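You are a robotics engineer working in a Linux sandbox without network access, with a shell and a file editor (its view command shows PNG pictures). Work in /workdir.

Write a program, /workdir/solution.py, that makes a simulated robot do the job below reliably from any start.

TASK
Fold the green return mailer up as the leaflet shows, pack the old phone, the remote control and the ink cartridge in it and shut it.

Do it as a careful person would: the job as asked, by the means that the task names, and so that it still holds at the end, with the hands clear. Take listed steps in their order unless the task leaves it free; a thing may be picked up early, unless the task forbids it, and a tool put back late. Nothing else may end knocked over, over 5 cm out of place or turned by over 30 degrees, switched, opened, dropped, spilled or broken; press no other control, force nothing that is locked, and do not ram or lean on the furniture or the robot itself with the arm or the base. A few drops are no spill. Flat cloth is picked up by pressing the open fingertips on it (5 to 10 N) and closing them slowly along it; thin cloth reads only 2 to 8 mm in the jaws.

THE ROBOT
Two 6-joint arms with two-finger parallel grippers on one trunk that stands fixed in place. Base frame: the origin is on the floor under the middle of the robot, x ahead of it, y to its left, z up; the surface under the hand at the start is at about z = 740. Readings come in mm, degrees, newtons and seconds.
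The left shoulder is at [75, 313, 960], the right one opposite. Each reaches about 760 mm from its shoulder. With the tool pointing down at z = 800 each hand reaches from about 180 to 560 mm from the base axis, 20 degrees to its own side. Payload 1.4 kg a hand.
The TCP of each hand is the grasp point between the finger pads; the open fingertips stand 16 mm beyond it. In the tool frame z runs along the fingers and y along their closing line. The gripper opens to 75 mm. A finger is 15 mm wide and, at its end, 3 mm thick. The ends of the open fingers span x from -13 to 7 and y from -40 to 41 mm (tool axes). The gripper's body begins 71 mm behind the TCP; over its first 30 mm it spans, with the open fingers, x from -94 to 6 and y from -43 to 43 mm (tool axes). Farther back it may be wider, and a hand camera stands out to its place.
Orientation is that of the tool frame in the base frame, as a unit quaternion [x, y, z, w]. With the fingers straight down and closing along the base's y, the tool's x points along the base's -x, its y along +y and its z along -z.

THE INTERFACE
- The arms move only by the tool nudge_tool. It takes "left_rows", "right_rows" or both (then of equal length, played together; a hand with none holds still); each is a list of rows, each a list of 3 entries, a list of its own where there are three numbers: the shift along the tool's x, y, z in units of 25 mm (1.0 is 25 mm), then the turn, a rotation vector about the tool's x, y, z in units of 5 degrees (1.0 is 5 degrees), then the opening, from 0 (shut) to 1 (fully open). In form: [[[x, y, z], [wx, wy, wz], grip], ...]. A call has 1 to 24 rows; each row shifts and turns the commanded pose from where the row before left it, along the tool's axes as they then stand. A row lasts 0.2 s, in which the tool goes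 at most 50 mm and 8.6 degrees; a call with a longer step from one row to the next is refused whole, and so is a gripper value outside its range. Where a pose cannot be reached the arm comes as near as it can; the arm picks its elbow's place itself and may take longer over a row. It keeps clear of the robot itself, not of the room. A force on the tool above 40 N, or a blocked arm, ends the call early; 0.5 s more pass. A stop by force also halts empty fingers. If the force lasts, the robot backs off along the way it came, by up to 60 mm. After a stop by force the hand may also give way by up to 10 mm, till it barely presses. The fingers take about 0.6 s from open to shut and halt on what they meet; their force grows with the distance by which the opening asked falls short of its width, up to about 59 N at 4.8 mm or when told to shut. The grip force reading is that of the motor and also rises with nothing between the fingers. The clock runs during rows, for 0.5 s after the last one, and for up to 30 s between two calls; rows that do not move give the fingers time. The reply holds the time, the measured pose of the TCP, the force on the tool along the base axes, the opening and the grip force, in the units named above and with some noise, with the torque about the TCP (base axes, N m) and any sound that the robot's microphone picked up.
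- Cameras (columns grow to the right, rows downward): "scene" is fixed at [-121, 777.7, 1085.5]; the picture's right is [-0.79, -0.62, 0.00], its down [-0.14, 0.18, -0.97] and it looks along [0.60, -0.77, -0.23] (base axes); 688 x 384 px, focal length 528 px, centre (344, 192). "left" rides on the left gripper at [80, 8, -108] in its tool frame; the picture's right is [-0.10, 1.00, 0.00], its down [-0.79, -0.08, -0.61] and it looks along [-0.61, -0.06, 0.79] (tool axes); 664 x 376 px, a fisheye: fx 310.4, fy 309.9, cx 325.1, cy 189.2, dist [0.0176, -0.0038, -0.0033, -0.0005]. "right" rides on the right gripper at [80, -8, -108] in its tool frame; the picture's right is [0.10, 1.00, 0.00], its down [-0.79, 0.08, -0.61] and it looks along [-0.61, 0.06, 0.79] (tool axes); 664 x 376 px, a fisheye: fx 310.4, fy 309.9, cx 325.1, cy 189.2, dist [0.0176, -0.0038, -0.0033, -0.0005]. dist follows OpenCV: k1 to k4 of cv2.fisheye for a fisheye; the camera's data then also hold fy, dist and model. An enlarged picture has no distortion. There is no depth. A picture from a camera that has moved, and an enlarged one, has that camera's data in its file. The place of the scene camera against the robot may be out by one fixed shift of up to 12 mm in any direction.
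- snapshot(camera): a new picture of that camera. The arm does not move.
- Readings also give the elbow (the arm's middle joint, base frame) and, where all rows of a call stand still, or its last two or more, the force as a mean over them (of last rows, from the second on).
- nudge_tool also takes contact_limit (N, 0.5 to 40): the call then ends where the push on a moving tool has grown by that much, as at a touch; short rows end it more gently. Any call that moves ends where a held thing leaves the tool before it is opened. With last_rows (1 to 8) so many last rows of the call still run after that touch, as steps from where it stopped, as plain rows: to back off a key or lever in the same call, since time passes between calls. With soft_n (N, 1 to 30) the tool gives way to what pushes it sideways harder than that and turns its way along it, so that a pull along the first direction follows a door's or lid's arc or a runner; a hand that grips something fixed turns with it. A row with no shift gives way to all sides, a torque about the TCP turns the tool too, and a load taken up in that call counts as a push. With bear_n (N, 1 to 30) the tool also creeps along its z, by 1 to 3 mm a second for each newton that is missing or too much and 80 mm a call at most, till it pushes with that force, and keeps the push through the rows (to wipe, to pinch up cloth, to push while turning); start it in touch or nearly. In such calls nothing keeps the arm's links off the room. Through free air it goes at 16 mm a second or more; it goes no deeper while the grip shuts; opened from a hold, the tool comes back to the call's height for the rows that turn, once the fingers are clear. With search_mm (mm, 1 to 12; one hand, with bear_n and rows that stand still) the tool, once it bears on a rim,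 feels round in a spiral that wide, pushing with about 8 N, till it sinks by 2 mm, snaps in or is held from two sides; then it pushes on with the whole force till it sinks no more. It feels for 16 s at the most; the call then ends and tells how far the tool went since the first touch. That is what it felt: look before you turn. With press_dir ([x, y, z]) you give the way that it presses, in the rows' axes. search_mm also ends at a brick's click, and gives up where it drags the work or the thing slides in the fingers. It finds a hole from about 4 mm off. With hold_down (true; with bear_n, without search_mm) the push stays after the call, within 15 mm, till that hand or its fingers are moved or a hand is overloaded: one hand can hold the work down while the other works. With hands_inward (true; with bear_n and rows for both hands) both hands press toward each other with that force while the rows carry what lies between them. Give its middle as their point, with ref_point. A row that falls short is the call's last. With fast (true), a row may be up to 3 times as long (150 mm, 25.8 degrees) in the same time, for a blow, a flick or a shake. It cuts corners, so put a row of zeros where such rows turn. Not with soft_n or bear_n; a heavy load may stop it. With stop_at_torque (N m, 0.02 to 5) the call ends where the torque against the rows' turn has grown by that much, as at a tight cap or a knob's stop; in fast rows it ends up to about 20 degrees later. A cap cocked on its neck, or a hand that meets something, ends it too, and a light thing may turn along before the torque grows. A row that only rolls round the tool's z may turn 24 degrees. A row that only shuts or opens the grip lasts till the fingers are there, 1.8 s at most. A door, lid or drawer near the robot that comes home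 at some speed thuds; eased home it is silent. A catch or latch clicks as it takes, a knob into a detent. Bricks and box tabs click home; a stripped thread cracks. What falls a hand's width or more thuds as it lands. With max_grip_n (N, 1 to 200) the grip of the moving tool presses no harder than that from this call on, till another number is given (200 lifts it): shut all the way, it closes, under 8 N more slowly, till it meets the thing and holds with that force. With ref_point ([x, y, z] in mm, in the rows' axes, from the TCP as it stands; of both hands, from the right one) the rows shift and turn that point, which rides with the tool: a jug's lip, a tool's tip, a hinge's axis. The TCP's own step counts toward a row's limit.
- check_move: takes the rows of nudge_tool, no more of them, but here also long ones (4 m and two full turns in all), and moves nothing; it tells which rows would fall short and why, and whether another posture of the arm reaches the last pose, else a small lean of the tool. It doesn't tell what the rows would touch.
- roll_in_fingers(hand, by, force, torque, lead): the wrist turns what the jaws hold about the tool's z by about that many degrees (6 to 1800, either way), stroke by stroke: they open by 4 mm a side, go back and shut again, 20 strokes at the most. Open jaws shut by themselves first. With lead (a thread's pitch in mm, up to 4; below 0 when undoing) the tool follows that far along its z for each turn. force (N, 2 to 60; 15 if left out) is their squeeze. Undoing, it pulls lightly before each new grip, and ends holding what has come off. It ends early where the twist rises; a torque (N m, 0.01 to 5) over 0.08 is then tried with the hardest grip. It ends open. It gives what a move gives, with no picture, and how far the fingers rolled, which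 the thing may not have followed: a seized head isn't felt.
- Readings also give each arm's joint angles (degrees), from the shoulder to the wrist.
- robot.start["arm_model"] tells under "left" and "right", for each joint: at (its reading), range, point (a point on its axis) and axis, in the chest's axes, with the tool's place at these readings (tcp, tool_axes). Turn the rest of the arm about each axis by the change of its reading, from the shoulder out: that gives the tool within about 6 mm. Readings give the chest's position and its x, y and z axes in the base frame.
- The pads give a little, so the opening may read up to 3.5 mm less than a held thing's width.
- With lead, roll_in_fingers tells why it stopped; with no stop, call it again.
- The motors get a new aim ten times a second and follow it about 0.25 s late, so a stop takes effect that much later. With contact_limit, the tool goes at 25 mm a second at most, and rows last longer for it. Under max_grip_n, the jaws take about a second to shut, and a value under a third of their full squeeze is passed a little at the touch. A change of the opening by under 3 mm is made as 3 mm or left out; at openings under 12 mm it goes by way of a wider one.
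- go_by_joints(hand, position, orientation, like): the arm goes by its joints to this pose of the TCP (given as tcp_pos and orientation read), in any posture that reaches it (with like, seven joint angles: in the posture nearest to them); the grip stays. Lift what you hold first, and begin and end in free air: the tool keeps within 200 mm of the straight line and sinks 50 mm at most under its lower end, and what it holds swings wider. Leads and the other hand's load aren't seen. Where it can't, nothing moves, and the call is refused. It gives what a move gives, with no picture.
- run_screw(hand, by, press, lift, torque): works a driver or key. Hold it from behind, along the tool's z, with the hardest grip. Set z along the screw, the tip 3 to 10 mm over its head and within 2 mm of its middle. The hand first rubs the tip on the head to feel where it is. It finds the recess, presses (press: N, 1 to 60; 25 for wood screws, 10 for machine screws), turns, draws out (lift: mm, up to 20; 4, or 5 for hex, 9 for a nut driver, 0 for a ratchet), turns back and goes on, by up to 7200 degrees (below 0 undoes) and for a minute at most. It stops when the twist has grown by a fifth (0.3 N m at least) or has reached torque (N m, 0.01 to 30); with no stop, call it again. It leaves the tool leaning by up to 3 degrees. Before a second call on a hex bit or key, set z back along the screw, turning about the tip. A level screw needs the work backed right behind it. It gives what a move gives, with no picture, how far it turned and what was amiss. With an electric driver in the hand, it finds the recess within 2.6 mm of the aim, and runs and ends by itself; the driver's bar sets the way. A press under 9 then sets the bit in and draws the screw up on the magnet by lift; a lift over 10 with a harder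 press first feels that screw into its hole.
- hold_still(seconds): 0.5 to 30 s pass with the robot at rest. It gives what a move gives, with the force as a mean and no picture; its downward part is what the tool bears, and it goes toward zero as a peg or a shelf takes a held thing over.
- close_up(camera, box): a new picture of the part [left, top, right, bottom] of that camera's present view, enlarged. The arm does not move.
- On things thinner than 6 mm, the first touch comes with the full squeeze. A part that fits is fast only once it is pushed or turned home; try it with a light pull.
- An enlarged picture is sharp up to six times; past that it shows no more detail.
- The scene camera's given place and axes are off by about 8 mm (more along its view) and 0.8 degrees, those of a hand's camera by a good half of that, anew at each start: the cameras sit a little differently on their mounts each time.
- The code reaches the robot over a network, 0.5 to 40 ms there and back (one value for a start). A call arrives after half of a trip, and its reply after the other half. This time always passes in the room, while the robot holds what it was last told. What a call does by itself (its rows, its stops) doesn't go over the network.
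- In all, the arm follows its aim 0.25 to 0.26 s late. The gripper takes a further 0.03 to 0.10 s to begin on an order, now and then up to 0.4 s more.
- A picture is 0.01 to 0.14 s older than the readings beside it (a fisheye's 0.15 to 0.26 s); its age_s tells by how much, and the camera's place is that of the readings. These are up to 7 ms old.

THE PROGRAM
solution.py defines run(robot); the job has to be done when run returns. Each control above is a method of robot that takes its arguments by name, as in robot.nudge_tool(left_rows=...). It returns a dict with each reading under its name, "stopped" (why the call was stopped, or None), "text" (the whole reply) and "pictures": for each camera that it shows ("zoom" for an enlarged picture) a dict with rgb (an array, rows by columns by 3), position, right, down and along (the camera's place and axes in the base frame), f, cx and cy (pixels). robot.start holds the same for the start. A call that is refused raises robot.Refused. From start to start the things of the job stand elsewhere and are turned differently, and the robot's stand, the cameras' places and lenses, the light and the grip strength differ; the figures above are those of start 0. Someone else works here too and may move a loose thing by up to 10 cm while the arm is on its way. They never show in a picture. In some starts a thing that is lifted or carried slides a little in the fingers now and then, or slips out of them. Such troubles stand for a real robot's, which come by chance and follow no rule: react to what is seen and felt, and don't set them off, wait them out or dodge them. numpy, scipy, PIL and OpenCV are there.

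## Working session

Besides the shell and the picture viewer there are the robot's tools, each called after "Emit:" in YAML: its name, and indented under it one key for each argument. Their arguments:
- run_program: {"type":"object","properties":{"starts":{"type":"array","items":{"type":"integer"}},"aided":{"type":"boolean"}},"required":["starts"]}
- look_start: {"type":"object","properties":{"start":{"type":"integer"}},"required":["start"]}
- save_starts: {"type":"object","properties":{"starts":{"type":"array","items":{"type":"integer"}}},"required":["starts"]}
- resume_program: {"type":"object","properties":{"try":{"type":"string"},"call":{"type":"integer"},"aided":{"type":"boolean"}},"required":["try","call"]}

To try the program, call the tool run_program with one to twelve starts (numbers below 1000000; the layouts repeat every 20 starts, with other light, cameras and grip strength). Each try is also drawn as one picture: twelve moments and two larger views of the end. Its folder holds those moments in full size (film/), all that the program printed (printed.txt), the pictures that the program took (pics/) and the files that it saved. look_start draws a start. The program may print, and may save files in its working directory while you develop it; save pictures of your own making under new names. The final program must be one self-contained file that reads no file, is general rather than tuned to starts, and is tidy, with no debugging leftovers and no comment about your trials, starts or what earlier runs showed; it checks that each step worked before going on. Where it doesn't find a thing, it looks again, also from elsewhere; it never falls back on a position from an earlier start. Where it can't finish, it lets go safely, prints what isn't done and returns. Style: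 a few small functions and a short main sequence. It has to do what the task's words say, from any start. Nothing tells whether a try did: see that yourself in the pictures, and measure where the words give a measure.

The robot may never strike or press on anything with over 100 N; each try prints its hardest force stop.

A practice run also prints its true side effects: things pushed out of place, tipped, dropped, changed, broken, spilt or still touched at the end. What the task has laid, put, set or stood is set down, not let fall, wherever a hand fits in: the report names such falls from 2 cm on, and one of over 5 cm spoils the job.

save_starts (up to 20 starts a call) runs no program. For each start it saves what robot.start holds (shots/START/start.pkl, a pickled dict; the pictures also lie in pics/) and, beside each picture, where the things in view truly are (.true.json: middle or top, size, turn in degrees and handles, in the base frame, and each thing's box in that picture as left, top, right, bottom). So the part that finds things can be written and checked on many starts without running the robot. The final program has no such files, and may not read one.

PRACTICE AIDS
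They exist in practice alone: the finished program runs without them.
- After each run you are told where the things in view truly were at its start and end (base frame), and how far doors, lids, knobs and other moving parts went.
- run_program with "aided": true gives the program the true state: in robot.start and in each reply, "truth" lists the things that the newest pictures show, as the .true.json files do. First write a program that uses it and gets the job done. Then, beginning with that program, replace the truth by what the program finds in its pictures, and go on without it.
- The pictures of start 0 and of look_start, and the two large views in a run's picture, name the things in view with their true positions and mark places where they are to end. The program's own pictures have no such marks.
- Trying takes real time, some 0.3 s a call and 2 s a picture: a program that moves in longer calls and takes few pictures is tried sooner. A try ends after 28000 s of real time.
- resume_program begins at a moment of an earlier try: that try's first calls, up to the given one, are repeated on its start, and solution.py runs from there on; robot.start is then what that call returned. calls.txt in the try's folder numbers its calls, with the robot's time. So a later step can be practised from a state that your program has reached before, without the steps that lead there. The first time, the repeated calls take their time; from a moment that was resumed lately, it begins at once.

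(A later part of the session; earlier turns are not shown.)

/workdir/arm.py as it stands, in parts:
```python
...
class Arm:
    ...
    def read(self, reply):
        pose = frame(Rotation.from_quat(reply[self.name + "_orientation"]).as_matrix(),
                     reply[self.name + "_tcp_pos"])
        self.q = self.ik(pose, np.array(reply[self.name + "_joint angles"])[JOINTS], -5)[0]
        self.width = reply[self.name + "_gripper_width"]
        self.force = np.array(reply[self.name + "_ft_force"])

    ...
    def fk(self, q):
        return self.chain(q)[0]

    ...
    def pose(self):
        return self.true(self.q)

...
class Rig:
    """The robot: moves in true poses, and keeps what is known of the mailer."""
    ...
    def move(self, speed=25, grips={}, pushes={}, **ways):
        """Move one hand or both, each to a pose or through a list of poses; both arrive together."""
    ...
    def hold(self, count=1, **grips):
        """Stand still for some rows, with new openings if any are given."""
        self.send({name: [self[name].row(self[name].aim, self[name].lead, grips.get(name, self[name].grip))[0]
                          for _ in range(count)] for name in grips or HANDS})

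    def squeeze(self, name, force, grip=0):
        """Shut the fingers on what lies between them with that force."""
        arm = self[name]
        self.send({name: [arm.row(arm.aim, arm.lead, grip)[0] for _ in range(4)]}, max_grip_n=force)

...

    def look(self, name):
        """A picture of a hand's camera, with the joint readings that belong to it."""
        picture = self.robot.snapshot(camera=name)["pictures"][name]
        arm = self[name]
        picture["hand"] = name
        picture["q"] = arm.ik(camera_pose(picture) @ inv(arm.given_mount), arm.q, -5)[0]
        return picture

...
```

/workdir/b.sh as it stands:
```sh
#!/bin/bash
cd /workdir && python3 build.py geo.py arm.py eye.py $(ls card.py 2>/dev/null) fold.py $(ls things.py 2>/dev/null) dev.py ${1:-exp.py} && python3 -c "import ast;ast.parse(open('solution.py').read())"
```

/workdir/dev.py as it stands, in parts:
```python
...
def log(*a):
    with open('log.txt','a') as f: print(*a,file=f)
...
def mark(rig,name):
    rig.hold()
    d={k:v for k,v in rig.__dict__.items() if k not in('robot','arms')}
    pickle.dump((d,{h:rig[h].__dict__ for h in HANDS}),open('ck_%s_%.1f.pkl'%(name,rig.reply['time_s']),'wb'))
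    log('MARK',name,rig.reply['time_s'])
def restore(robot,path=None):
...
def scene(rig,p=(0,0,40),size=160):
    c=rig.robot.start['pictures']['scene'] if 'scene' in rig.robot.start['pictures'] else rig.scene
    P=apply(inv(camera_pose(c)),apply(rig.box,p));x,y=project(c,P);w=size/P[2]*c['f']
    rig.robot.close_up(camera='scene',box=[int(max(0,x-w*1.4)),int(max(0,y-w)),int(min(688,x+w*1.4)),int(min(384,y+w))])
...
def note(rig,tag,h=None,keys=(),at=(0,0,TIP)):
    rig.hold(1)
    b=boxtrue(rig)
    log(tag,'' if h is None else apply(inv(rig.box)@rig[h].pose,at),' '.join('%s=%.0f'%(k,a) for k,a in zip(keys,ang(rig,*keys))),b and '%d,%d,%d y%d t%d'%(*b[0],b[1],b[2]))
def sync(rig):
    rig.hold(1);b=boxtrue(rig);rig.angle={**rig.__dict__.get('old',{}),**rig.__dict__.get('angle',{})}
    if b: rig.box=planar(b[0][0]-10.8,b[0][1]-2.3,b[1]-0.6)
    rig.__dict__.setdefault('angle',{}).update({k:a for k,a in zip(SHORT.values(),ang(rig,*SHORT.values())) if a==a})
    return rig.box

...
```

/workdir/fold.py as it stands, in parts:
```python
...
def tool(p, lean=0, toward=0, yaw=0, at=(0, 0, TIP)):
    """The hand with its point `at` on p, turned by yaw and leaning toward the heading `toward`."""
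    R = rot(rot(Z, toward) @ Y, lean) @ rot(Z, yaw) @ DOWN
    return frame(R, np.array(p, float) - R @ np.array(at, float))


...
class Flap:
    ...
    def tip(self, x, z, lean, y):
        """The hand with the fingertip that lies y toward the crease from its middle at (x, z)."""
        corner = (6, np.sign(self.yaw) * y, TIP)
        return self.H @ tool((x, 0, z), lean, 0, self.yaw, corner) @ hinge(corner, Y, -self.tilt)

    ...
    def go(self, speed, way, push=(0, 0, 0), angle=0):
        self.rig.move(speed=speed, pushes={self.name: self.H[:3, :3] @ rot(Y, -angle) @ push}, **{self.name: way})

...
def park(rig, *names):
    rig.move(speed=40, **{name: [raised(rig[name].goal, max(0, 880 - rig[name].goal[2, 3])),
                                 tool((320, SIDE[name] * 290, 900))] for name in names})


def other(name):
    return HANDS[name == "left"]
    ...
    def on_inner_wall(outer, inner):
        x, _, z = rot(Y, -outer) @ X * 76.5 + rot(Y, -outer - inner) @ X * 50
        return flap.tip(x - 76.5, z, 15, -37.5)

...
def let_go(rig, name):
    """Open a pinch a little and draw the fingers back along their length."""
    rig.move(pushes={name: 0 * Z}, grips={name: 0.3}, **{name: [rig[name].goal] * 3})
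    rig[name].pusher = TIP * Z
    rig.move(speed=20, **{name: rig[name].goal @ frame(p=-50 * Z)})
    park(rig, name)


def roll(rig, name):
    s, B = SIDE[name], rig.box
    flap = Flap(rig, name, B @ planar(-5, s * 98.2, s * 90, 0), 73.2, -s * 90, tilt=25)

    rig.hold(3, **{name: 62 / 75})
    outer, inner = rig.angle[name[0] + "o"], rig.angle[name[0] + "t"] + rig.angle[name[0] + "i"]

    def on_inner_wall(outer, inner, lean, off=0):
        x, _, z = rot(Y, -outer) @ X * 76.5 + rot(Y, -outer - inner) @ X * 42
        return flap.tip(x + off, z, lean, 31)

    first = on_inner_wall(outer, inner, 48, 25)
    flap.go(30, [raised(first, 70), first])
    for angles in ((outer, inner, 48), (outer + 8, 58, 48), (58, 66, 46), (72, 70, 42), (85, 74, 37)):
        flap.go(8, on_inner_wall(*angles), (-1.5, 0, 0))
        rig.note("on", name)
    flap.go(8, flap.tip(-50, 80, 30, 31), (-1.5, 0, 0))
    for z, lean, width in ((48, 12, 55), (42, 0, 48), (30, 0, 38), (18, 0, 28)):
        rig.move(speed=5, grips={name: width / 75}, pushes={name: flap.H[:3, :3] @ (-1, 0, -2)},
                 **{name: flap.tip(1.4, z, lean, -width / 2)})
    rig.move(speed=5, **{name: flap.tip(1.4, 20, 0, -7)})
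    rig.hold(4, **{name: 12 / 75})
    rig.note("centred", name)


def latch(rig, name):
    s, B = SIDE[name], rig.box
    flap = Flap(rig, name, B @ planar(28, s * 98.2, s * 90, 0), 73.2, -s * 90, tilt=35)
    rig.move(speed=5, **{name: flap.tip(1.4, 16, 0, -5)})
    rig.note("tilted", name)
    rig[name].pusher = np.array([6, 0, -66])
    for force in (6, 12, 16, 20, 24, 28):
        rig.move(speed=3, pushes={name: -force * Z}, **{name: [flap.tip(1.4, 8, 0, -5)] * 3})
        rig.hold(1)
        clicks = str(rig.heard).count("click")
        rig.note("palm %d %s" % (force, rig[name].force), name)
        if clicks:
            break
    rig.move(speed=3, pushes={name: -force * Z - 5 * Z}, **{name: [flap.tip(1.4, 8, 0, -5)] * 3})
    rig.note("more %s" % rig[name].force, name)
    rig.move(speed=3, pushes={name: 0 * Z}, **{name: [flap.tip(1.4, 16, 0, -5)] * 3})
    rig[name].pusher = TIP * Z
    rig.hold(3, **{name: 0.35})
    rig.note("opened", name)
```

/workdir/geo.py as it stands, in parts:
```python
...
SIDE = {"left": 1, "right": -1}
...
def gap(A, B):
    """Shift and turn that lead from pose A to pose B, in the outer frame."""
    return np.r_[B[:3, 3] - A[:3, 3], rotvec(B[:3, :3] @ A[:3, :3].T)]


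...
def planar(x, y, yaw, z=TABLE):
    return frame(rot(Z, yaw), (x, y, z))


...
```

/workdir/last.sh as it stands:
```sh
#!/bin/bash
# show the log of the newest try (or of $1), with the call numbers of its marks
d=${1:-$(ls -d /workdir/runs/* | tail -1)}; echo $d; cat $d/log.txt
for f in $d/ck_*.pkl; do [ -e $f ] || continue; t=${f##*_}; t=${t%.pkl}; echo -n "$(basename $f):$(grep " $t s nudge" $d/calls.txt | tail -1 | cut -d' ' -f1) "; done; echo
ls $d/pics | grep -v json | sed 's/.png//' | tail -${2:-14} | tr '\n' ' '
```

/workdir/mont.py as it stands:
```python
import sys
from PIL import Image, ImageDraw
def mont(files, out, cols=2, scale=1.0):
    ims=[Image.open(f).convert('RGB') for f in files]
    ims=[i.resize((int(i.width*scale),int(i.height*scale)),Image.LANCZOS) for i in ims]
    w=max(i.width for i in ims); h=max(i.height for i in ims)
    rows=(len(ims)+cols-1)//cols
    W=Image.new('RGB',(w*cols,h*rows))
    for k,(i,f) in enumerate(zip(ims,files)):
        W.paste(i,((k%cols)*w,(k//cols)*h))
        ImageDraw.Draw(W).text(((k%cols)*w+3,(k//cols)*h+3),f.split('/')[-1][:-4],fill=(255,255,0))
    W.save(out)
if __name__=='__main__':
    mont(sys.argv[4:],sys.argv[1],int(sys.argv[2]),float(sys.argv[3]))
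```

```bash
cd /workdir && python3 - <<E
s=open('fold.py').read()
s=s.replace('B @ planar(28, s * 98.2','B @ planar(10, s * 98.2')
s=s.replace('''    rig.note("tilted", name)
''','''    rig.squeeze(name, 4)
    rig.note("tilted", name)
''').replace('''        rig.note("on", name)
    flap.go(8, flap.tip(-50''','''    flap.go(8, flap.tip(-50''').replace("(6, 12, 16, 20, 24, 28)","(6, 12, 16, 20, 24)")
open('fold.py','w').write(s)
E
cat > exp.py <<E
def trial(robot):
    rig=restore(robot)
    sync(rig);roll(rig,'left');mark(rig,'rolled');sync(rig);latch(rig,'left');mark(rig,'latched');scene(rig,(0,0,70))
    let_go(rig,'right');rig.note('free');mark(rig,'free');scene(rig,(0,0,70))
E
./b.sh
```

```text
(no output)
```

Emit:
resume_program:
  try: "049_start5"
  call: 376
  aided: true

```text
start 5: the program ran to its end; ended at 617 s after 46 calls; force stops 0; side effects: none; picture: runs/051_start5/film.png
truly, at the start (base frame, mm): green return mailer middle [303.0, 58.0, 741.0], turned -92.0 degrees; old phone middle [527.0, -242.0, 748.0], turned -64.0 degrees; green return mailer inside top [307.0, 57.0, 743.0], turned -92.0 degrees; remote control middle [517.0, 308.0, 748.0], turned -3.0 degrees; ink cartridge middle [599.0, 212.0, 748.0], turned -90.0 degrees; green return mailer right wall top middle [297.0, -117.0, 741.0], turned to 0.0 degrees (shut 90.0, open 0.0); green return mailer right outer wall middle [298.0, -77.0, 741.0], turned to -0.0 degrees (shut 90.0, open 0.0); green return mailer right inner wall middle [295.0, -156.0, 741.0], turned to 0.0 degrees (shut 90.0, open 0.0); green return mailer right back ear middle [390.0, -66.0, 741.0], turned to 0.0 degrees (shut 90.0, open 0.0); green return mailer right front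 ear middle [207.0, -59.0, 741.0], turned to -0.0 degrees (shut 90.0, open 0.0); green return mailer right lid wing middle [483.0, -63.0, 741.0], turned to 0.0 degrees (shut 90.0, open 0.0); green return mailer back wall middle [397.0, 54.0, 741.0], turned to -0.0 degrees (shut 90.0, open 0.0); green return mailer front wall middle [211.0, 61.0, 741.0], turned to -0.0 degrees (shut 90.0, open 0.0); green return mailer lid middle [488.0, 51.0, 741.0], turned to -0.0 degrees (shut 90.0, open 0.0); green return mailer left inner wall middle [311.0, 271.0, 741.0], turned to 0.0 degrees (shut 90.0, open 0.0); green return mailer left back ear middle [399.0, 174.0, 741.0], turned to 0.0 degrees (shut 90.0, open 0.0)
truly, at the end (base frame, mm): green return mailer middle [362.0, 26.0, 741.0], turned -96.0 degrees; old phone middle [527.0, -242.0, 748.0], turned -64.0 degrees; green return mailer inside top [366.0, 25.0, 743.0], turned -96.0 degrees; remote control middle [517.0, 308.0, 748.0], turned -3.0 degrees; ink cartridge middle [599.0, 212.0, 748.0], turned -90.0 degrees; green return mailer left inner wall middle [371.0, 117.0, 780.0], turned to 98.5 degrees (shut 90.0, open 0.0); green return mailer left outer wall middle [372.0, 124.0, 778.0], turned to 89.7 degrees (shut 90.0, open 0.0); green return mailer left back ear middle [404.0, 117.0, 778.0], turned to 89.5 degrees (shut 90.0, open 0.0); green return mailer left front ear middle [339.0, 124.0, 778.0], turned to 89.5 degrees (shut 90.0, open 0.0); green return mailer left wall top middle [371.0, 120.0, 815.0], turned to 80.9 degrees (shut 90.0, open 0.0); green return mailer back wall middle [420.0, 20.0, 778.0], turned to 87.0 degrees (shut 90.0, open 0.0); green return mailer front wall middle [304.0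, 31.0, 778.0], turned to 87.8 degrees (shut 90.0, open 0.0); green return mailer left lid wing middle [436.0, 133.0, 869.0], turned to 0.2 degrees (shut 90.0, open 0.0); green return mailer lid middle [425.0, 19.0, 869.0], turned to -0.1 degrees (shut 90.0, open 0.0); green return mailer right inner wall middle [344.0, -153.0, 818.0], turned to 33.1 degrees (shut 90.0, open 0.0); green return mailer right front ear middle [320.0, -66.0, 778.0], turned to 88.8 degrees (shut 90.0, open 0.0)
truly, parts that move: green return mailer right wall top turns from 90 (shut) to 0 (open) degrees: 0 at the start, 0 to 1.2 on the way, 1.2 at the end; green return mailer right outer wall turns from 90 (shut) to 0 (open) degrees: -0 at the start, -0 to 34.7 on the way, 32.6 at the end; green return mailer right inner wall turns from 90 (shut) to 0 (open) degrees: 0 at the start, 0 to 33.4 on the way, 33.1 at the end; green return mailer right back ear turns from 90 (shut) to 0 (open) degrees: 0 at the start, 0 to 90.9 on the way, 84.1 at the end; green return mailer right front ear turns from 90 (shut) to 0 (open) degrees: -0 at the start, -0 to 88.8 on the way, 88.8 at the end; green return mailer right lid wing turns from 90 (shut) to 0 (open) degrees: 0 at the start, 0 to 0.3 on the way, 0.3 at the end; green return mailer back wall turns from 90 (shut) to 0 (open) degrees: -0 at the start, -0 to 87 on the way, 87 at the end; green return mailer front wall turns from 90 (shut) to 0 (open) degrees: -0 at the start, -0 to 87.8 on the way, 87.8 at the end
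```

```bash
cd /workdir && ./last.sh
```

```text
/workdir/runs/051_start5
restored /workdir/runs/049_start5/ck_held_564.1.pkl 0.5000000000000355
centred L[ 4 91 25] off[ 0  1 -0] w12 lo=90 lt=55 li=121 [365,18,742 y-2 t0]
MARK rolled 588.8
tilted L[10 95 18] off[-5  1 -1] w9 lt=60 li=120 [366,18,742 y-3 t0]
palm 6 [-3.4  2.3 17.4] L[10 95 16] off[-5  0  4] w9 lt=62 li=118
palm 12 [-4.4  2.  24.7] L[10 96 14] off[-5  1  2] w9 lt=72 li=108
palm 16 [-3.2  0.6 26.8] L[10 96 13] off[-5  2  1] w9 lt=77 li=103
palm 20 [-3.3  0.8 27.3] L[ 8 97  9] off[-7  2 -2] w9 lt=80 li=100 click, click
more [-4.3  2.4 31. ] L[ 5 98  7] off[-10   3  -4] w9
opened L[13 96 17] off[-2  1 -2] w26 li=98 [367,18,742 y-3 t0]
MARK latched 610.7
free F=88 [362,26,741 y-6 t0]
MARK free 617.1
ck_free_617.1.pkl:421 ck_latched_610.7.pkl:415 ck_rolled_588.8.pkl:393 
471_zoom 477_zoom 
```

```bash
cd /workdir
python3 mont.py v/a.png 2 0.7 runs/051_start5/pics/477_zoom.png runs/051_start5/film/11*.png
```

```text
(no output)
```

View /workdir/v/a.png

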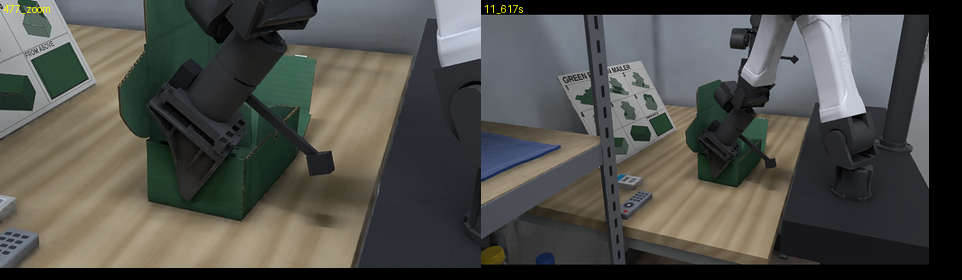

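```bash
cd /workdir && cat > exp.py <<E
def trial(robot):
    rig=restore(robot)
    rig.squeeze('left',15);rig.move(pushes={'left':-5*Z},left=[rig['left'].goal]*3)
    sync(rig);roll(rig,'right');mark(rig,'rolled');sync(rig);latch(rig,'right')
    let_go(rig,'right');let_go(rig,'left');rig.note('free');mark(rig,'tray');scene(rig,(0,0,70))
E
sed -i 's/rig.move(speed=20, \*\*{name: rig\[name\].goal @ frame(p=-50 \* Z)})/rig.move(speed=20, **{name: rig[name].goal @ frame(p=-85 * Z)})/' fold.py; ./b.sh
```

```text
(no output)
```

Emit:
resume_program:
  try: "051_start5"
  call: 421
  aided: true

```text
start 5: the program ran to its end; ended at 679 s after 52 calls; force stops 0; side effects: none; picture: runs/052_start5/film.png
truly, at the start (base frame, mm): green return mailer middle [303.0, 58.0, 741.0], turned -92.0 degrees; old phone middle [527.0, -242.0, 748.0], turned -64.0 degrees; green return mailer inside top [307.0, 57.0, 743.0], turned -92.0 degrees; remote control middle [517.0, 308.0, 748.0], turned -3.0 degrees; ink cartridge middle [599.0, 212.0, 748.0], turned -90.0 degrees; green return mailer right wall top middle [297.0, -117.0, 741.0], turned to 0.0 degrees (shut 90.0, open 0.0); green return mailer right outer wall middle [298.0, -77.0, 741.0], turned to -0.0 degrees (shut 90.0, open 0.0); green return mailer right inner wall middle [295.0, -156.0, 741.0], turned to 0.0 degrees (shut 90.0, open 0.0); green return mailer right back ear middle [390.0, -66.0, 741.0], turned to 0.0 degrees (shut 90.0, open 0.0); green return mailer right front ear middle [207.0, -59.0, 741.0], turned to -0.0 degrees (shut 90.0, open 0.0); green return mailer right lid wing middle [483.0, -63.0, 741.0], turned to 0.0 degrees (shut 90.0, open 0.0); green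 return mailer back wall middle [397.0, 54.0, 741.0], turned to -0.0 degrees (shut 90.0, open 0.0); green return mailer front wall middle [211.0, 61.0, 741.0], turned to -0.0 degrees (shut 90.0, open 0.0); green return mailer lid middle [488.0, 51.0, 741.0], turned to -0.0 degrees (shut 90.0, open 0.0); green return mailer left inner wall middle [311.0, 271.0, 741.0], turned to 0.0 degrees (shut 90.0, open 0.0); green return mailer left back ear middle [399.0, 174.0, 741.0], turned to 0.0 degrees (shut 90.0, open 0.0)
truly, at the end (base frame, mm): green return mailer middle [359.0, 12.0, 741.0], turned -93.0 degrees; old phone middle [527.0, -242.0, 748.0], turned -64.0 degrees; green return mailer inside top [363.0, 12.0, 743.0], turned -93.0 degrees; remote control middle [517.0, 308.0, 748.0], turned -3.0 degrees; ink cartridge middle [599.0, 212.0, 748.0], turned -90.0 degrees; green return mailer right wall top middle [351.0, -132.0, 801.0], turned to 56.7 degrees (shut 90.0, open 0.0); green return mailer left lid wing middle [432.0, 123.0, 868.0], turned to 0.2 degrees (shut 90.0, open 0.0); green return mailer right lid wing middle [420.0, -105.0, 869.0], turned to -0.6 degrees (shut 90.0, open 0.0); green return mailer right inner wall middle [353.0, -101.0, 823.0], turned to 40.3 degrees (shut 90.0, open 0.0); green return mailer left wall top middle [364.0, 108.0, 815.0], turned to 79.0 degrees (shut 90.0, open 0.0); green return mailer right outer wall middle [352.0, -109.0, 770.0], turned to 49.8 degrees (shut 90.0, open 0.0); green return mailer left front ear middle [332.0, 109.0, 777.0], turned to 89.5 degrees (shut 90.0, open 0.0); green return mailer left outer wall middle [364.0, 111.0, 778.0], turned to 89.7 degrees (shut 90.0, open 0.0); green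 return mailer left inner wall middle [364.0, 104.0, 780.0], turned to 100.3 degrees (shut 90.0, open 0.0); green return mailer left back ear middle [398.0, 106.0, 778.0], turned to 89.5 degrees (shut 90.0, open 0.0); green return mailer right front ear middle [321.0, -81.0, 777.0], turned to 89.1 degrees (shut 90.0, open 0.0)
truly, parts that move: green return mailer right wall top turns from 90 (shut) to 0 (open) degrees: 0 at the start, 0 to 98 on the way, 56.7 at the end; green return mailer right outer wall turns from 90 (shut) to 0 (open) degrees: -0 at the start, -0 to 90.4 on the way, 49.8 at the end; green return mailer right inner wall turns from 90 (shut) to 0 (open) degrees: 0 at the start, 0 to 75.2 on the way, 40.3 at the end; green return mailer right back ear turns from 90 (shut) to 0 (open) degrees: 0 at the start, 0 to 90.9 on the way, 83.8 at the end; green return mailer right front ear turns from 90 (shut) to 0 (open) degrees: -0 at the start, -0 to 90.3 on the way, 89.1 at the end; green return mailer right lid wing turns from 90 (shut) to 0 (open) degrees: 0 at the start, -0.6 to 0.3 on the way, -0.6 at the end; green return mailer back wall turns from 90 (shut) to 0 (open) degrees: -0 at the start, -0 to 87.1 on the way, 85.9 at the end; green return mailer front wall turns from 90 (shut) to 0 (open) degrees: -0 at the start, -0 to 88 on the way, 88 at the end
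```

```bash
cd /workdir && ./last.sh
```

```text
/workdir/runs/052_start5
restored /workdir/runs/051_start5/ck_free_617.1.pkl 0.19999999999998863
centred R[ 52 -70  82] off[49 21 58] w12 ro=90 rt=39 ri=49 [373,30,741 y1 t0]
MARK rolled 643.6
tilted R[ 41 -73  43] off[25 21 23] w0 ro=89 rt=90 ri=60 [371,25,742 y0 t0]
palm 6 [-0.2  1.4  8.5] R[ 38 -76  34] off[22 18 21] w0 rt=95
palm 12 [0.9 3.8 9.5] R[ 36 -73  28] off[20 21 16] w0 rt=98 ri=57 [371,24,742 y0 t0]
palm 16 [ 0.5  3.4 10.6] R[ 34 -72  25] off[18 21 12] w0 [370,24,742 y0 t0]
palm 20 [2.2 3.5 9. ] R[ 19 -81   5] off[ 4 14 -6] w0 li=100 ri=66 [365,11,742 y-1 t0]
palm 24 [ 0.4  4.1 11.9] R[ 18 -81   5] off[ 3 13 -7] w0
more [ 0.5  3.9 16.3] R[ 15 -82   2] off[  0  12 -10] w0 [365,10,742 y-1 t0]
opened R[ 29 -77  37] off[13 17 17] w26 rt=87 ri=69 [364,10,742 y-1 t0]
free ro=50 rt=57 ri=40 [359,12,741 y-3 t0]
MARK tray 678.5
ck_rolled_643.6.pkl:440 ck_tray_678.5.pkl:472 
531_zoom 
```

```bash
cd /workdir && ls runs/052_start5/film | tr '\n' ' '; sed -n 421,441p runs/052_start5/calls.txt | tr '\n' ' '; python3 - <<E
from PIL import Image
import glob
fs=sorted(glob.glob('runs/052_start5/film/*'))
W=Image.new('RGB',(1080,330))
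for k,f in enumerate((fs[1],fs[3],fs[5])): W.paste(Image.open(f).crop((220,60,460,280)).resize((360,330),Image.LANCZOS),(360*k,0))
W.save('v/a.png')
E
```

```text
00_563s.png 01_563s.png 02_594s.png 03_594s.png 04_594s.png 05_626s.png 06_626s.png 07_659s.png 08_659s.png 09_659s.png 10_679s.png 11_679s.png 421 617.1 s nudge_tool 422 619.6 s nudge_tool 423 620.8 s nudge_tool 424 621.5 s nudge_tool 425 623.0 s nudge_tool 426 625.8 s nudge_tool 427 627.2 s nudge_tool 428 628.5 s nudge_tool 429 629.9 s nudge_tool 430 631.2 s nudge_tool 431 632.4 s nudge_tool 432 633.5 s nudge_tool 433 635.8 s nudge_tool 434 637.3 s nudge_tool 435 638.5 s nudge_tool 436 639.6 s nudge_tool 437 640.5 s nudge_tool 438 642.1 s nudge_tool 439 642.8 s nudge_tool 440 643.6 s nudge_tool 441 644.3 s nudge_tool 
```

View /workdir/v/a.png

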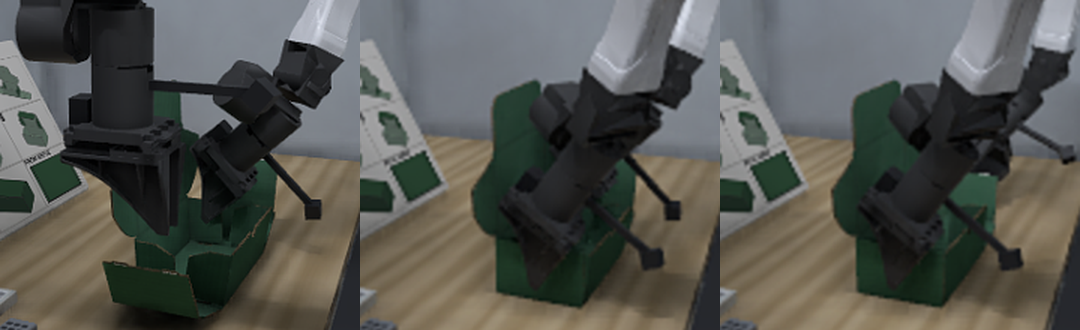

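```bash
cd /workdir && python3 - <<E
s=open('fold.py').read()
s=s.replace('''        flap.go(8, on_inner_wall(*angles), (-1.5, 0, 0))
    flap.go(8, flap.tip(-50, 80, 30, 31), (-1.5, 0, 0))
''','''        flap.go(8, on_inner_wall(*angles), (-1.5, 0, 0))
        rig.note("on", name)
    flap.go(8, flap.tip(-50, 80, 30, 31), (-1.5, 0, 0))
    rig.note("over", name)
''').replace('''flap.tip(1.4, z, lean, -width / 2)})
''','''flap.tip(1.4, z, lean, -width / 2)})
        rig.note("down %s" % rig[name].force, name)
''')
open('fold.py','w').write(s)
E
cat > exp.py <<E
def trial(robot):
    rig=restore(robot)
    rig.squeeze('left',15);rig.move(pushes={'left':-5*Z},left=[rig['left'].goal]*3);rig.note('held','left')
    sync(rig);roll(rig,'right');rig.look('right');rig.look('left')
E
./b.sh
```

```text
(no output)
```

Emit:
resume_program:
  try: "051_start5"
  call: 421
  aided: true

```text
start 5: the program ran to its end; ended at 651 s after 31 calls; force stops 0; side effects: return box right inner is still touched; return box left side is still touched; return box left inner is still touched; picture: runs/053_start5/film.png
truly, at the start (base frame, mm): green return mailer middle [303.0, 58.0, 741.0], turned -92.0 degrees; old phone middle [527.0, -242.0, 748.0], turned -64.0 degrees; green return mailer inside top [307.0, 57.0, 743.0], turned -92.0 degrees; remote control middle [517.0, 308.0, 748.0], turned -3.0 degrees; ink cartridge middle [599.0, 212.0, 748.0], turned -90.0 degrees; green return mailer right wall top middle [297.0, -117.0, 741.0], turned to 0.0 degrees (shut 90.0, open 0.0); green return mailer right outer wall middle [298.0, -77.0, 741.0], turned to -0.0 degrees (shut 90.0, open 0.0); green return mailer right inner wall middle [295.0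, -156.0, 741.0], turned to 0.0 degrees (shut 90.0, open 0.0); green return mailer right back ear middle [390.0, -66.0, 741.0], turned to 0.0 degrees (shut 90.0, open 0.0); green return mailer right front ear middle [207.0, -59.0, 741.0], turned to -0.0 degrees (shut 90.0, open 0.0); green return mailer right lid wing middle [483.0, -63.0, 741.0], turned to 0.0 degrees (shut 90.0, open 0.0); green return mailer back wall middle [397.0, 54.0, 741.0], turned to -0.0 degrees (shut 90.0, open 0.0); green return mailer front wall middle [211.0, 61.0, 741.0], turned to -0.0 degrees (shut 90.0, open 0.0); green return mailer lid middle [488.0, 51.0, 741.0], turned to -0.0 degrees (shut 90.0, open 0.0); green return mailer left inner wall middle [311.0, 271.0, 741.0], turned to 0.0 degrees (shut 90.0, open 0.0); green return mailer left back ear middle [399.0, 174.0, 741.0], turned to 0.0 degrees (shut 90.0, open 0.0)
truly, at the end (base frame, mm): green return mailer middle [375.0, 32.0, 742.0], turned -90.0 degrees; old phone middle [527.0, -242.0, 748.0], turned -64.0 degrees; green return mailer inside top [379.0, 32.0, 743.0], turned -90.0 degrees; remote control middle [517.0, 308.0, 748.0], turned -3.0 degrees; ink cartridge middle [599.0, 212.0, 748.0], turned -90.0 degrees; green return mailer left outer wall middle [374.0, 130.0, 779.0], turned to 90.3 degrees (shut 90.0, open 0.0); green return mailer left inner wall middle [374.0, 123.0, 780.0], turned to 99.8 degrees (shut 90.0, open 0.0); green return mailer right inner wall middle [375.0, -60.0, 857.0], turned to 6.6 degrees (shut 90.0, open 0.0); green return mailer right wall top middle [375.0, -66.0, 818.0], turned to 3.3 degrees (shut 90.0, open 0.0); green return mailer left back ear middle [407.0, 127.0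, 779.0], turned to 90.0 degrees (shut 90.0, open 0.0); green return mailer left front ear middle [342.0, 126.0, 778.0], turned to 90.0 degrees (shut 90.0, open 0.0); green return mailer left wall top middle [374.0, 126.0, 816.0], turned to 80.5 degrees (shut 90.0, open 0.0); green return mailer right lid wing middle [438.0, -83.0, 869.0], turned to 0.3 degrees (shut 90.0, open 0.0); green return mailer right outer wall middle [375.0, -67.0, 778.0], turned to 90.4 degrees (shut 90.0, open 0.0); green return mailer right front ear middle [343.0, -64.0, 777.0], turned to 90.2 degrees (shut 90.0, open 0.0); green return mailer lid middle [438.0, 31.0, 870.0], turned to -0.1 degrees (shut 90.0, open 0.0)
truly, parts that move: green return mailer right wall top turns from 90 (shut) to 0 (open) degrees: 0 at the start, 0 to 3.3 on the way, 3.3 at the end; green return mailer right outer wall turns from 90 (shut) to 0 (open) degrees: -0 at the start, -0 to 90.4 on the way, 90.4 at the end; green return mailer right inner wall turns from 90 (shut) to 0 (open) degrees: 0 at the start, 0 to 33.2 on the way, 6.6 at the end; green return mailer right back ear turns from 90 (shut) to 0 (open) degrees: 0 at the start, 0 to 90.4 on the way, 90.4 at the end; green return mailer right front ear turns from 90 (shut) to 0 (open) degrees: -0 at the start, -0 to 90.2 on the way, 90.2 at the end; green return mailer right lid wing turns from 90 (shut) to 0 (open) degrees: 0 at the start, 0 to 0.3 on the way, 0.3 at the end; green return mailer back wall turns from 90 (shut) to 0 (open) degrees: -0 at the start, -0 to 87.1 on the way, 87.1 at the end; green return mailer front wall turns from 90 (shut) to 0 (open) degrees: -0 at the start, -0 to 87.9 on the way, 87.9 at the end
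```

```bash
cd /workdir && ./last.sh; d=$(ls -d runs/* | tail -1); python3 mont.py v/a.png 2 0.8 $d/pics/*right.png $d/film/11*.png
```

```text
/workdir/runs/053_start5
restored /workdir/runs/051_start5/ck_free_617.1.pkl 0.19999999999998863
held L[12 95 18] off[-2  0 -2] w9 [366,18,742 y-3 t0]
on R[   7 -183   69] off[ 5 15  6] w62 rbe=84 ro=27 [365,18,742 y-3 t0]
on R[   8 -157   82] off[ 7 12  9] w62 ro=31
on R[  14 -128   96] off[13 10 16] w62 ro=54 [365,19,742 y-3 t0]
on R[ 13 -98 105] off[12 15 23] w62 rbe=88 ro=76 ri=24
on R[ 17 -73 104] off[16 17 28] w62 rbe=90 ro=90 ri=15 [368,22,742 y-2 t0]
over R[ 25 -61 101] off[23 14 33] w62 ri=18 [373,28,741 y0 t0]
down [-5.1 -5.8  9.5] R[ 27 -57  90] off[25 15 33] w56 ri=25 [373,31,742 y1 t0]
down [-5.6 -6.1 12. ] R[ 28 -58  84] off[26 17 38] w48 [374,31,742 y1 t0]
down [-6.7 -2.  23.2] R[ 30 -65  82] off[28 15 49] w38
down [-5.7 -3.4 31.9] R[ 30 -69  78] off[28 16 57] w31 ri=20
centred R[ 33 -74  87] off[31 17 64] w15 ri=7 [375,32,742 y0 t0]

509_right 510_left 
```

```bash
cd /workdir && cat >> dev.py <<'E'
_send=Rig.send
def _logged(rig,rows,**o):
    try: _send(rig,rows,**o)
    finally:
        t=[l[:200] for l in rig.reply['text'].split('\n') if 'stopped' in l or 'out of reach' in l]
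        if t: log('   !',t)
Rig.send=_logged
E
cat > exp.py <<E
def trial(robot):
    rig=restore(robot)
    def show(t):
        a=rig['right'];rig.hold(2);log(t,gap(a.command,a.fk(a.q)),a.aim-a.q,a.lead)
    show('start');let_go(rig,'right');show('parked')
    rig.move(right=tool((330,-250,880),30,-90));show('moved')
    a=rig['right'];T=a.fk(a.aim);t=rig.reply['time_s']
    r=robot.go_by_joints(hand='right',position=T[:3,3].tolist(),orientation=Rotation.from_matrix(T[:3,:3]).as_quat().tolist())
    log(r['time_s']-t,r['text'][:300]);a.command=T;a.lead=0*a.lead;show('joints')
    rig.move(right=tool((320,-290,900)));show('back')
    rig.move(right=tool((330,-250,880),30,-90));show('moved')
E
./b.sh
```

```text
(no output)
```

Emit:
resume_program:
  try: "051_start5"
  call: 415
  aided: true

```text
start 5: the program ran to its end; ended at 627 s after 13 calls; force stops 0; side effects: return box left side is still touched; picture: runs/054_start5/film.png
truly, at the start (base frame, mm): green return mailer middle [303.0, 58.0, 741.0], turned -92.0 degrees; old phone middle [527.0, -242.0, 748.0], turned -64.0 degrees; green return mailer inside top [307.0, 57.0, 743.0], turned -92.0 degrees; remote control middle [517.0, 308.0, 748.0], turned -3.0 degrees; ink cartridge middle [599.0, 212.0, 748.0], turned -90.0 degrees; green return mailer right wall top middle [297.0, -117.0, 741.0], turned to 0.0 degrees (shut 90.0, open 0.0); green return mailer right outer wall middle [298.0, -77.0, 741.0], turned to -0.0 degrees (shut 90.0, open 0.0); green return mailer right inner wall middle [295.0, -156.0, 741.0], turned to 0.0 degrees (shut 90.0, open 0.0); green return mailer right back ear middle [390.0, -66.0, 741.0], turned to 0.0 degrees (shut 90.0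, open 0.0); green return mailer right front ear middle [207.0, -59.0, 741.0], turned to -0.0 degrees (shut 90.0, open 0.0); green return mailer right lid wing middle [483.0, -63.0, 741.0], turned to 0.0 degrees (shut 90.0, open 0.0); green return mailer back wall middle [397.0, 54.0, 741.0], turned to -0.0 degrees (shut 90.0, open 0.0); green return mailer front wall middle [211.0, 61.0, 741.0], turned to -0.0 degrees (shut 90.0, open 0.0); green return mailer lid middle [488.0, 51.0, 741.0], turned to -0.0 degrees (shut 90.0, open 0.0); green return mailer left inner wall middle [311.0, 271.0, 741.0], turned to 0.0 degrees (shut 90.0, open 0.0); green return mailer left back ear middle [399.0, 174.0, 741.0], turned to 0.0 degrees (shut 90.0, open 0.0)
truly, at the end (base frame, mm): green return mailer middle [364.0, 25.0, 741.0], turned -95.0 degrees; old phone middle [527.0, -242.0, 748.0], turned -64.0 degrees; green return mailer inside top [368.0, 25.0, 743.0], turned -95.0 degrees; remote control middle [517.0, 308.0, 748.0], turned -3.0 degrees; ink cartridge middle [599.0, 212.0, 748.0], turned -90.0 degrees; green return mailer left inner wall middle [371.0, 116.0, 780.0], turned to 98.4 degrees (shut 90.0, open 0.0); green return mailer left outer wall middle [372.0, 123.0, 778.0], turned to 89.7 degrees (shut 90.0, open 0.0); green return mailer left back ear middle [405.0, 117.0, 778.0], turned to 89.5 degrees (shut 90.0, open 0.0); green return mailer left front ear middle [339.0, 123.0, 778.0], turned to 89.5 degrees (shut 90.0, open 0.0); green return mailer left wall top middle [372.0, 120.0, 815.0], turned to 80.9 degrees (shut 90.0, open 0.0); green return mailer back wall middle [422.0, 20.0, 778.0], turned to 87.1 degrees (shut 90.0, open 0.0);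 green return mailer front wall middle [306.0, 30.0, 778.0], turned to 87.9 degrees (shut 90.0, open 0.0); green return mailer left lid wing middle [436.0, 134.0, 869.0], turned to 0.2 degrees (shut 90.0, open 0.0); green return mailer right inner wall middle [350.0, -153.0, 819.0], turned to 33.1 degrees (shut 90.0, open 0.0); green return mailer lid middle [427.0, 20.0, 869.0], turned to -0.1 degrees (shut 90.0, open 0.0); green return mailer right wall top middle [351.0, -136.0, 784.0], turned to 1.1 degrees (shut 90.0, open 0.0)
truly, parts that move: green return mailer right wall top turns from 90 (shut) to 0 (open) degrees: 0 at the start, 0 to 1.2 on the way, 1.1 at the end; green return mailer right outer wall turns from 90 (shut) to 0 (open) degrees: -0 at the start, -0 to 34.7 on the way, 34.7 at the end; green return mailer right inner wall turns from 90 (shut) to 0 (open) degrees: 0 at the start, 0 to 33.4 on the way, 33.1 at the end; green return mailer right back ear turns from 90 (shut) to 0 (open) degrees: 0 at the start, 0 to 90.9 on the way, 83.8 at the end; green return mailer right front ear turns from 90 (shut) to 0 (open) degrees: -0 at the start, -0 to 88.8 on the way, 88.8 at the end; green return mailer right lid wing turns from 90 (shut) to 0 (open) degrees: 0 at the start, 0 to 0.3 on the way, 0.3 at the end; green return mailer back wall turns from 90 (shut) to 0 (open) degrees: -0 at the start, -0 to 87.1 on the way, 87.1 at the end; green return mailer front wall turns from 90 (shut) to 0 (open) degrees: -0 at the start, -0 to 87.9 on the way, 87.9 at the end
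```

```bash
cd /workdir && ./last.sh
```

```text
/workdir/runs/054_start5
restored /workdir/runs/051_start5/ck_latched_610.7.pkl 0.4000000000000483
start [18.4 11.4 17.6  3.9 -3.6 -2.8] [ 0.1  0.2 -0.  -1.8  0.2 -1.6] [ 0.4 -0.7  0.8 -0.9  0.7 -0.6]
parked [-1.1  3.5  2.6  3.3 -4.1 -3.3] [ 1.9  3.3 -3.2  3.4  3.8 -1.4] [-0.4  1.  -0.8  0.6 -0.7 -0.6]
moved [ 5.2  5.4  8.4  2.8 -4.3 -3. ] [ 1.2  2.8 -4.3  5.5  4.  -2. ] [-0.4  1.   0.8 -0.6 -0.7 -0.6]
0.7999999999999545 time_s: 620.9
left_tcp_pos: [372.7, 105.7, 777.0]
left_orientation: [0.009, 0.947, -0.003, 0.321]
left_ft_force: [-0.7, 0.3, -2.4]
left_torque: [-0.04, -0.02, -0.03]
left_gripper_width: 26.2
left_grip_force: 0.0
left_joint angles: [38.0, 23.5, 0.0, 133.9, -8.8, 111.4, 30.8]
left_elbow: [159.0, 223.1
joints [-1.8  0.8  1.4  0.8 -0.1 -0.9] [ 0.4  0.7 -0.9  0.5  0.8 -0.6] [-0.  0.  0. -0. -0. -0.]
back [-3.8 -0.1 -8.1  0.7  1.2  0.2] [-0.   0.3 -0.4  0.2  0.1 -0.1] [ 0.4 -1.  -0.8  0.6  0.7  0.6]
moved [ 1.3 -0.9  5.9 -1.1 -0.8 -0.1] [ 0.1  0.3 -0.5  0.2 -0.3  0.1] [-0.4  1.   0.8 -0.6 -0.7 -0.6]
ls: cannot access '/workdir/runs/054_start5/pics': No such file or directory
```

```bash
cd /workdir
python3 - <<E
s=open('arm.py').read()
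s=s.replace('''    def look(self, name):''','''    def anchor(self, name):
        """In free air: command the aim outright, since stops and opening a grip shift the commanded pose."""
        arm = self[name]
        arm.command, arm.lead, arm.push = arm.fk(arm.aim), np.zeros(6), np.zeros(3)
        arm.read(self.robot.go_by_joints(hand=name, position=arm.command[:3, 3].tolist(),
                                         orientation=Rotation.from_matrix(arm.command[:3, :3]).as_quat().tolist(),
                                         like=np.insert(arm.aim, 2, 0).tolist()))

    def look(self, name):''')
open('arm.py','w').write(s)
s=open('fold.py').read()
s=s.replace('''tool((320, SIDE[name] * 290, 900))] for name in names})
''','''tool((320, SIDE[name] * 290, 900))] for name in names})
    for name in names:
        rig.anchor(name)
''')
s=s.replace('''    rig.move(pushes={name: 0 * Z}, grips={name: 0.3}, **{name: [rig[name].goal] * 3})
''','''    rig.move(pushes={name: 0 * Z}, **{name: [rig[name].goal] * 3})
    rig.hold(2, **{name: 0.3})
''').replace("first = on_inner_wall(outer, inner, 48, 25)","first = on_inner_wall(outer, inner, 48, 40)")
open('fold.py','w').write(s)
E
cat > exp.py <<E
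def trial(robot):
    rig=restore(robot)
    rig.anchor('right')
    rig.squeeze('left',15);rig.move(pushes={'left':-5*Z},left=[rig['left'].goal]*3)
    sync(rig);roll(rig,'right');mark(rig,'rolled');sync(rig);latch(rig,'right')
    let_go(rig,'right');let_go(rig,'left');rig.note('free');mark(rig,'tray');scene(rig,(0,0,70))
E
./b.sh
```

```text
(no output)
```

Emit:
resume_program:
  try: "051_start5"
  call: 421
  aided: true

```text
start 5: the program ran to its end; ended at 670 s after 47 calls; force stops 0; side effects: return box right side is still touched; return box right inner is still touched; return box left side is still touched; return box left inner is still touched; return box right roll is still touched; picture: runs/055_start5/film.png
truly, at the start (base frame, mm): green return mailer middle [303.0, 58.0, 741.0], turned -92.0 degrees; old phone middle [527.0, -242.0, 748.0], turned -64.0 degrees; green return mailer inside top [307.0, 57.0, 743.0], turned -92.0 degrees; remote control middle [517.0, 308.0, 748.0], turned -3.0 degrees; ink cartridge middle [599.0, 212.0, 748.0], turned -90.0 degrees; green return mailer right wall top middle [297.0, -117.0, 741.0], turned to 0.0 degrees (shut 90.0, open 0.0); green return mailer right outer wall middle [298.0, -77.0, 741.0], turned to -0.0 degrees (shut 90.0, open 0.0); green return mailer right inner wall middle [295.0, -156.0, 741.0], turned to 0.0 degrees (shut 90.0, open 0.0); green return mailer right back ear middle [390.0, -66.0, 741.0], turned to 0.0 degrees (shut 90.0, open 0.0); green return mailer right front ear middle [207.0, -59.0, 741.0], turned to -0.0 degrees (shut 90.0, open 0.0); green return mailer right lid wing middle [483.0, -63.0, 741.0], turned to 0.0 degrees (shut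 90.0, open 0.0); green return mailer back wall middle [397.0, 54.0, 741.0], turned to -0.0 degrees (shut 90.0, open 0.0); green return mailer front wall middle [211.0, 61.0, 741.0], turned to -0.0 degrees (shut 90.0, open 0.0); green return mailer lid middle [488.0, 51.0, 741.0], turned to -0.0 degrees (shut 90.0, open 0.0); green return mailer left inner wall middle [311.0, 271.0, 741.0], turned to 0.0 degrees (shut 90.0, open 0.0); green return mailer left back ear middle [399.0, 174.0, 741.0], turned to 0.0 degrees (shut 90.0, open 0.0)
truly, at the end (base frame, mm): green return mailer middle [367.0, 21.0, 742.0], turned -92.0 degrees; old phone middle [527.0, -242.0, 748.0], turned -64.0 degrees; remote control middle [517.0, 308.0, 748.0], turned -3.0 degrees; ink cartridge middle [599.0, 212.0, 748.0], turned -90.0 degrees; green return mailer left outer wall middle [370.0, 119.0, 779.0], turned to 90.3 degrees (shut 90.0, open 0.0); green return mailer right outer wall middle [363.0, -77.0, 778.0], turned to 89.7 degrees (shut 90.0, open 0.0); green return mailer right inner wall middle [364.0, -71.0, 780.0], turned to 100.7 degrees (shut 90.0, open 0.0); green return mailer right front ear middle [331.0, -73.0, 777.0], turned to 89.5 degrees (shut 90.0, open 0.0); green return mailer left front ear middle [337.0, 117.0, 778.0], turned to 89.9 degrees (shut 90.0, open 0.0); green return mailer right back ear middle [396.0, -75.0, 778.0], turned to 89.5 degrees (shut 90.0, open 0.0); green return mailer left wall top middle [370.0, 115.0, 816.0], turned to 80.5 degrees (shut 90.0, open 0.0); green return mailer right wall top middle [363.0, -74.0, 815.0], turned to 79.6 degrees (shut 90.0, open 0.0); green return mailer front wall middle [309.0, 23.0, 778.0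], turned to 88.1 degrees (shut 90.0, open 0.0); green return mailer back wall middle [425.0, 19.0, 779.0], turned to 87.2 degrees (shut 90.0, open 0.0); green return mailer left lid wing middle [433.0, 133.0, 870.0], turned to 0.2 degrees (shut 90.0, open 0.0); green return mailer right lid wing middle [425.0, -96.0, 869.0], turned to 0.3 degrees (shut 90.0, open 0.0)
truly, parts that move: green return mailer right wall top turns from 90 (shut) to 0 (open) degrees: 0 at the start, 0 to 79.6 on the way, 79.6 at the end; green return mailer right outer wall turns from 90 (shut) to 0 (open) degrees: -0 at the start, -0 to 90.4 on the way, 89.7 at the end; green return mailer right inner wall turns from 90 (shut) to 0 (open) degrees: 0 at the start, 0 to 137.5 on the way, 100.7 at the end; green return mailer right back ear turns from 90 (shut) to 0 (open) degrees: 0 at the start, 0 to 90.1 on the way, 89.5 at the end; green return mailer right front ear turns from 90 (shut) to 0 (open) degrees: -0 at the start, -0 to 90.1 on the way, 89.5 at the end; green return mailer right lid wing turns from 90 (shut) to 0 (open) degrees: 0 at the start, 0 to 0.3 on the way, 0.3 at the end; green return mailer back wall turns from 90 (shut) to 0 (open) degrees: -0 at the start, -0 to 87.2 on the way, 87.2 at the end; green return mailer front wall turns from 90 (shut) to 0 (open) degrees: -0 at the start, -0 to 88.1 on the way, 88.1 at the end
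```

```bash
cd /workdir && ./last.sh
```

```text
/workdir/runs/055_start5
restored /workdir/runs/051_start5/ck_free_617.1.pkl 0.19999999999998863
on R[  -5 -195   62] off[-5  4  0] w62 ro=39 [364,18,742 y-3 t0]
on R[  -3 -167   73] off[-3  2  1] w62 rbe=85 ro=55 ri=36
on R[  -0 -135   82] off[-1  4  2] w62 rbe=88 ro=74 ri=38
on R[  -1 -109   83] off[-1  4  3] w62 rbe=89 ro=88
on R[  1 -87  79] off[1 4 4] w62 ro=90 ri=59
over R[  4 -71  73] off[3 5 6] w62 ri=73 [364,20,741 y-3 t0]
down [-3.6 -4.8  2.1] R[  4 -69  58] off[3 4 1] w55 ri=102 [364,21,741 y-3 t0]
down [-2.6 -4.9  1.7] R[  2 -71  46] off[2 5 1] w48 ri=121
down [-1.2  1.   3.9] R[  0 -77  33] off[-0  3  0] w38 ri=138 [364,22,741 y-3 t0]
   ! ['stopped in row 3 (right hand): the held thing left the tool; the commanded pose is now the measured one']
down [-0.2  0.2  1.4] R[  2 -81  29] off[0 0 0] w27 ri=135
   ! ['stopped in row 2 (right hand): the held thing left the tool; the commanded pose is now the measured one']
centred R[  3 -89  25] off[-0 -0  0] w12 ri=122 [364,22,742 y-3 t0]
MARK rolled 653.6
tilted R[  9 -96  19] off[-5 -1 -1] w9 ri=120 [366,21,742 y-2 t0]
palm 6 [-3.6 -1.2 17.6] R[ 10 -96  16] off[-5 -1  4] w9
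palm 12 [-1.7 -0.8 22.4] R[  9 -96  14] off[-6 -1  3] w9 ri=116 [367,21,742 y-2 t0]
palm 16 [-1.8  0.9 23.9] R[  8 -96  14] off[-7 -1  2] w9 ri=111
palm 20 [-2.7  0.2 26.7] R[  6 -97  10] off[-9 -2 -1] w9 ri=103
   ! ["right hand out of reach, approached as far as the arm can: row 3 (row 3: the arm would meet the robot's body; short by 5.0 mm and 1.0 degrees)"]
FAILED ["right hand out of reach, approached as far as the arm can: row 3 (row 3: the arm would meet the robot's body; short by 5.0 mm and 1.0 degrees)"] [('latch', 'rig.move(speed=3, pushes={name: -force * Z}, **{na'), ('move', 'self.play(paths, grips, pushes)')]
ck_rolled_653.6.pkl:451 ls: cannot access '/workdir/runs/055_start5/pics': No such file or directory
```

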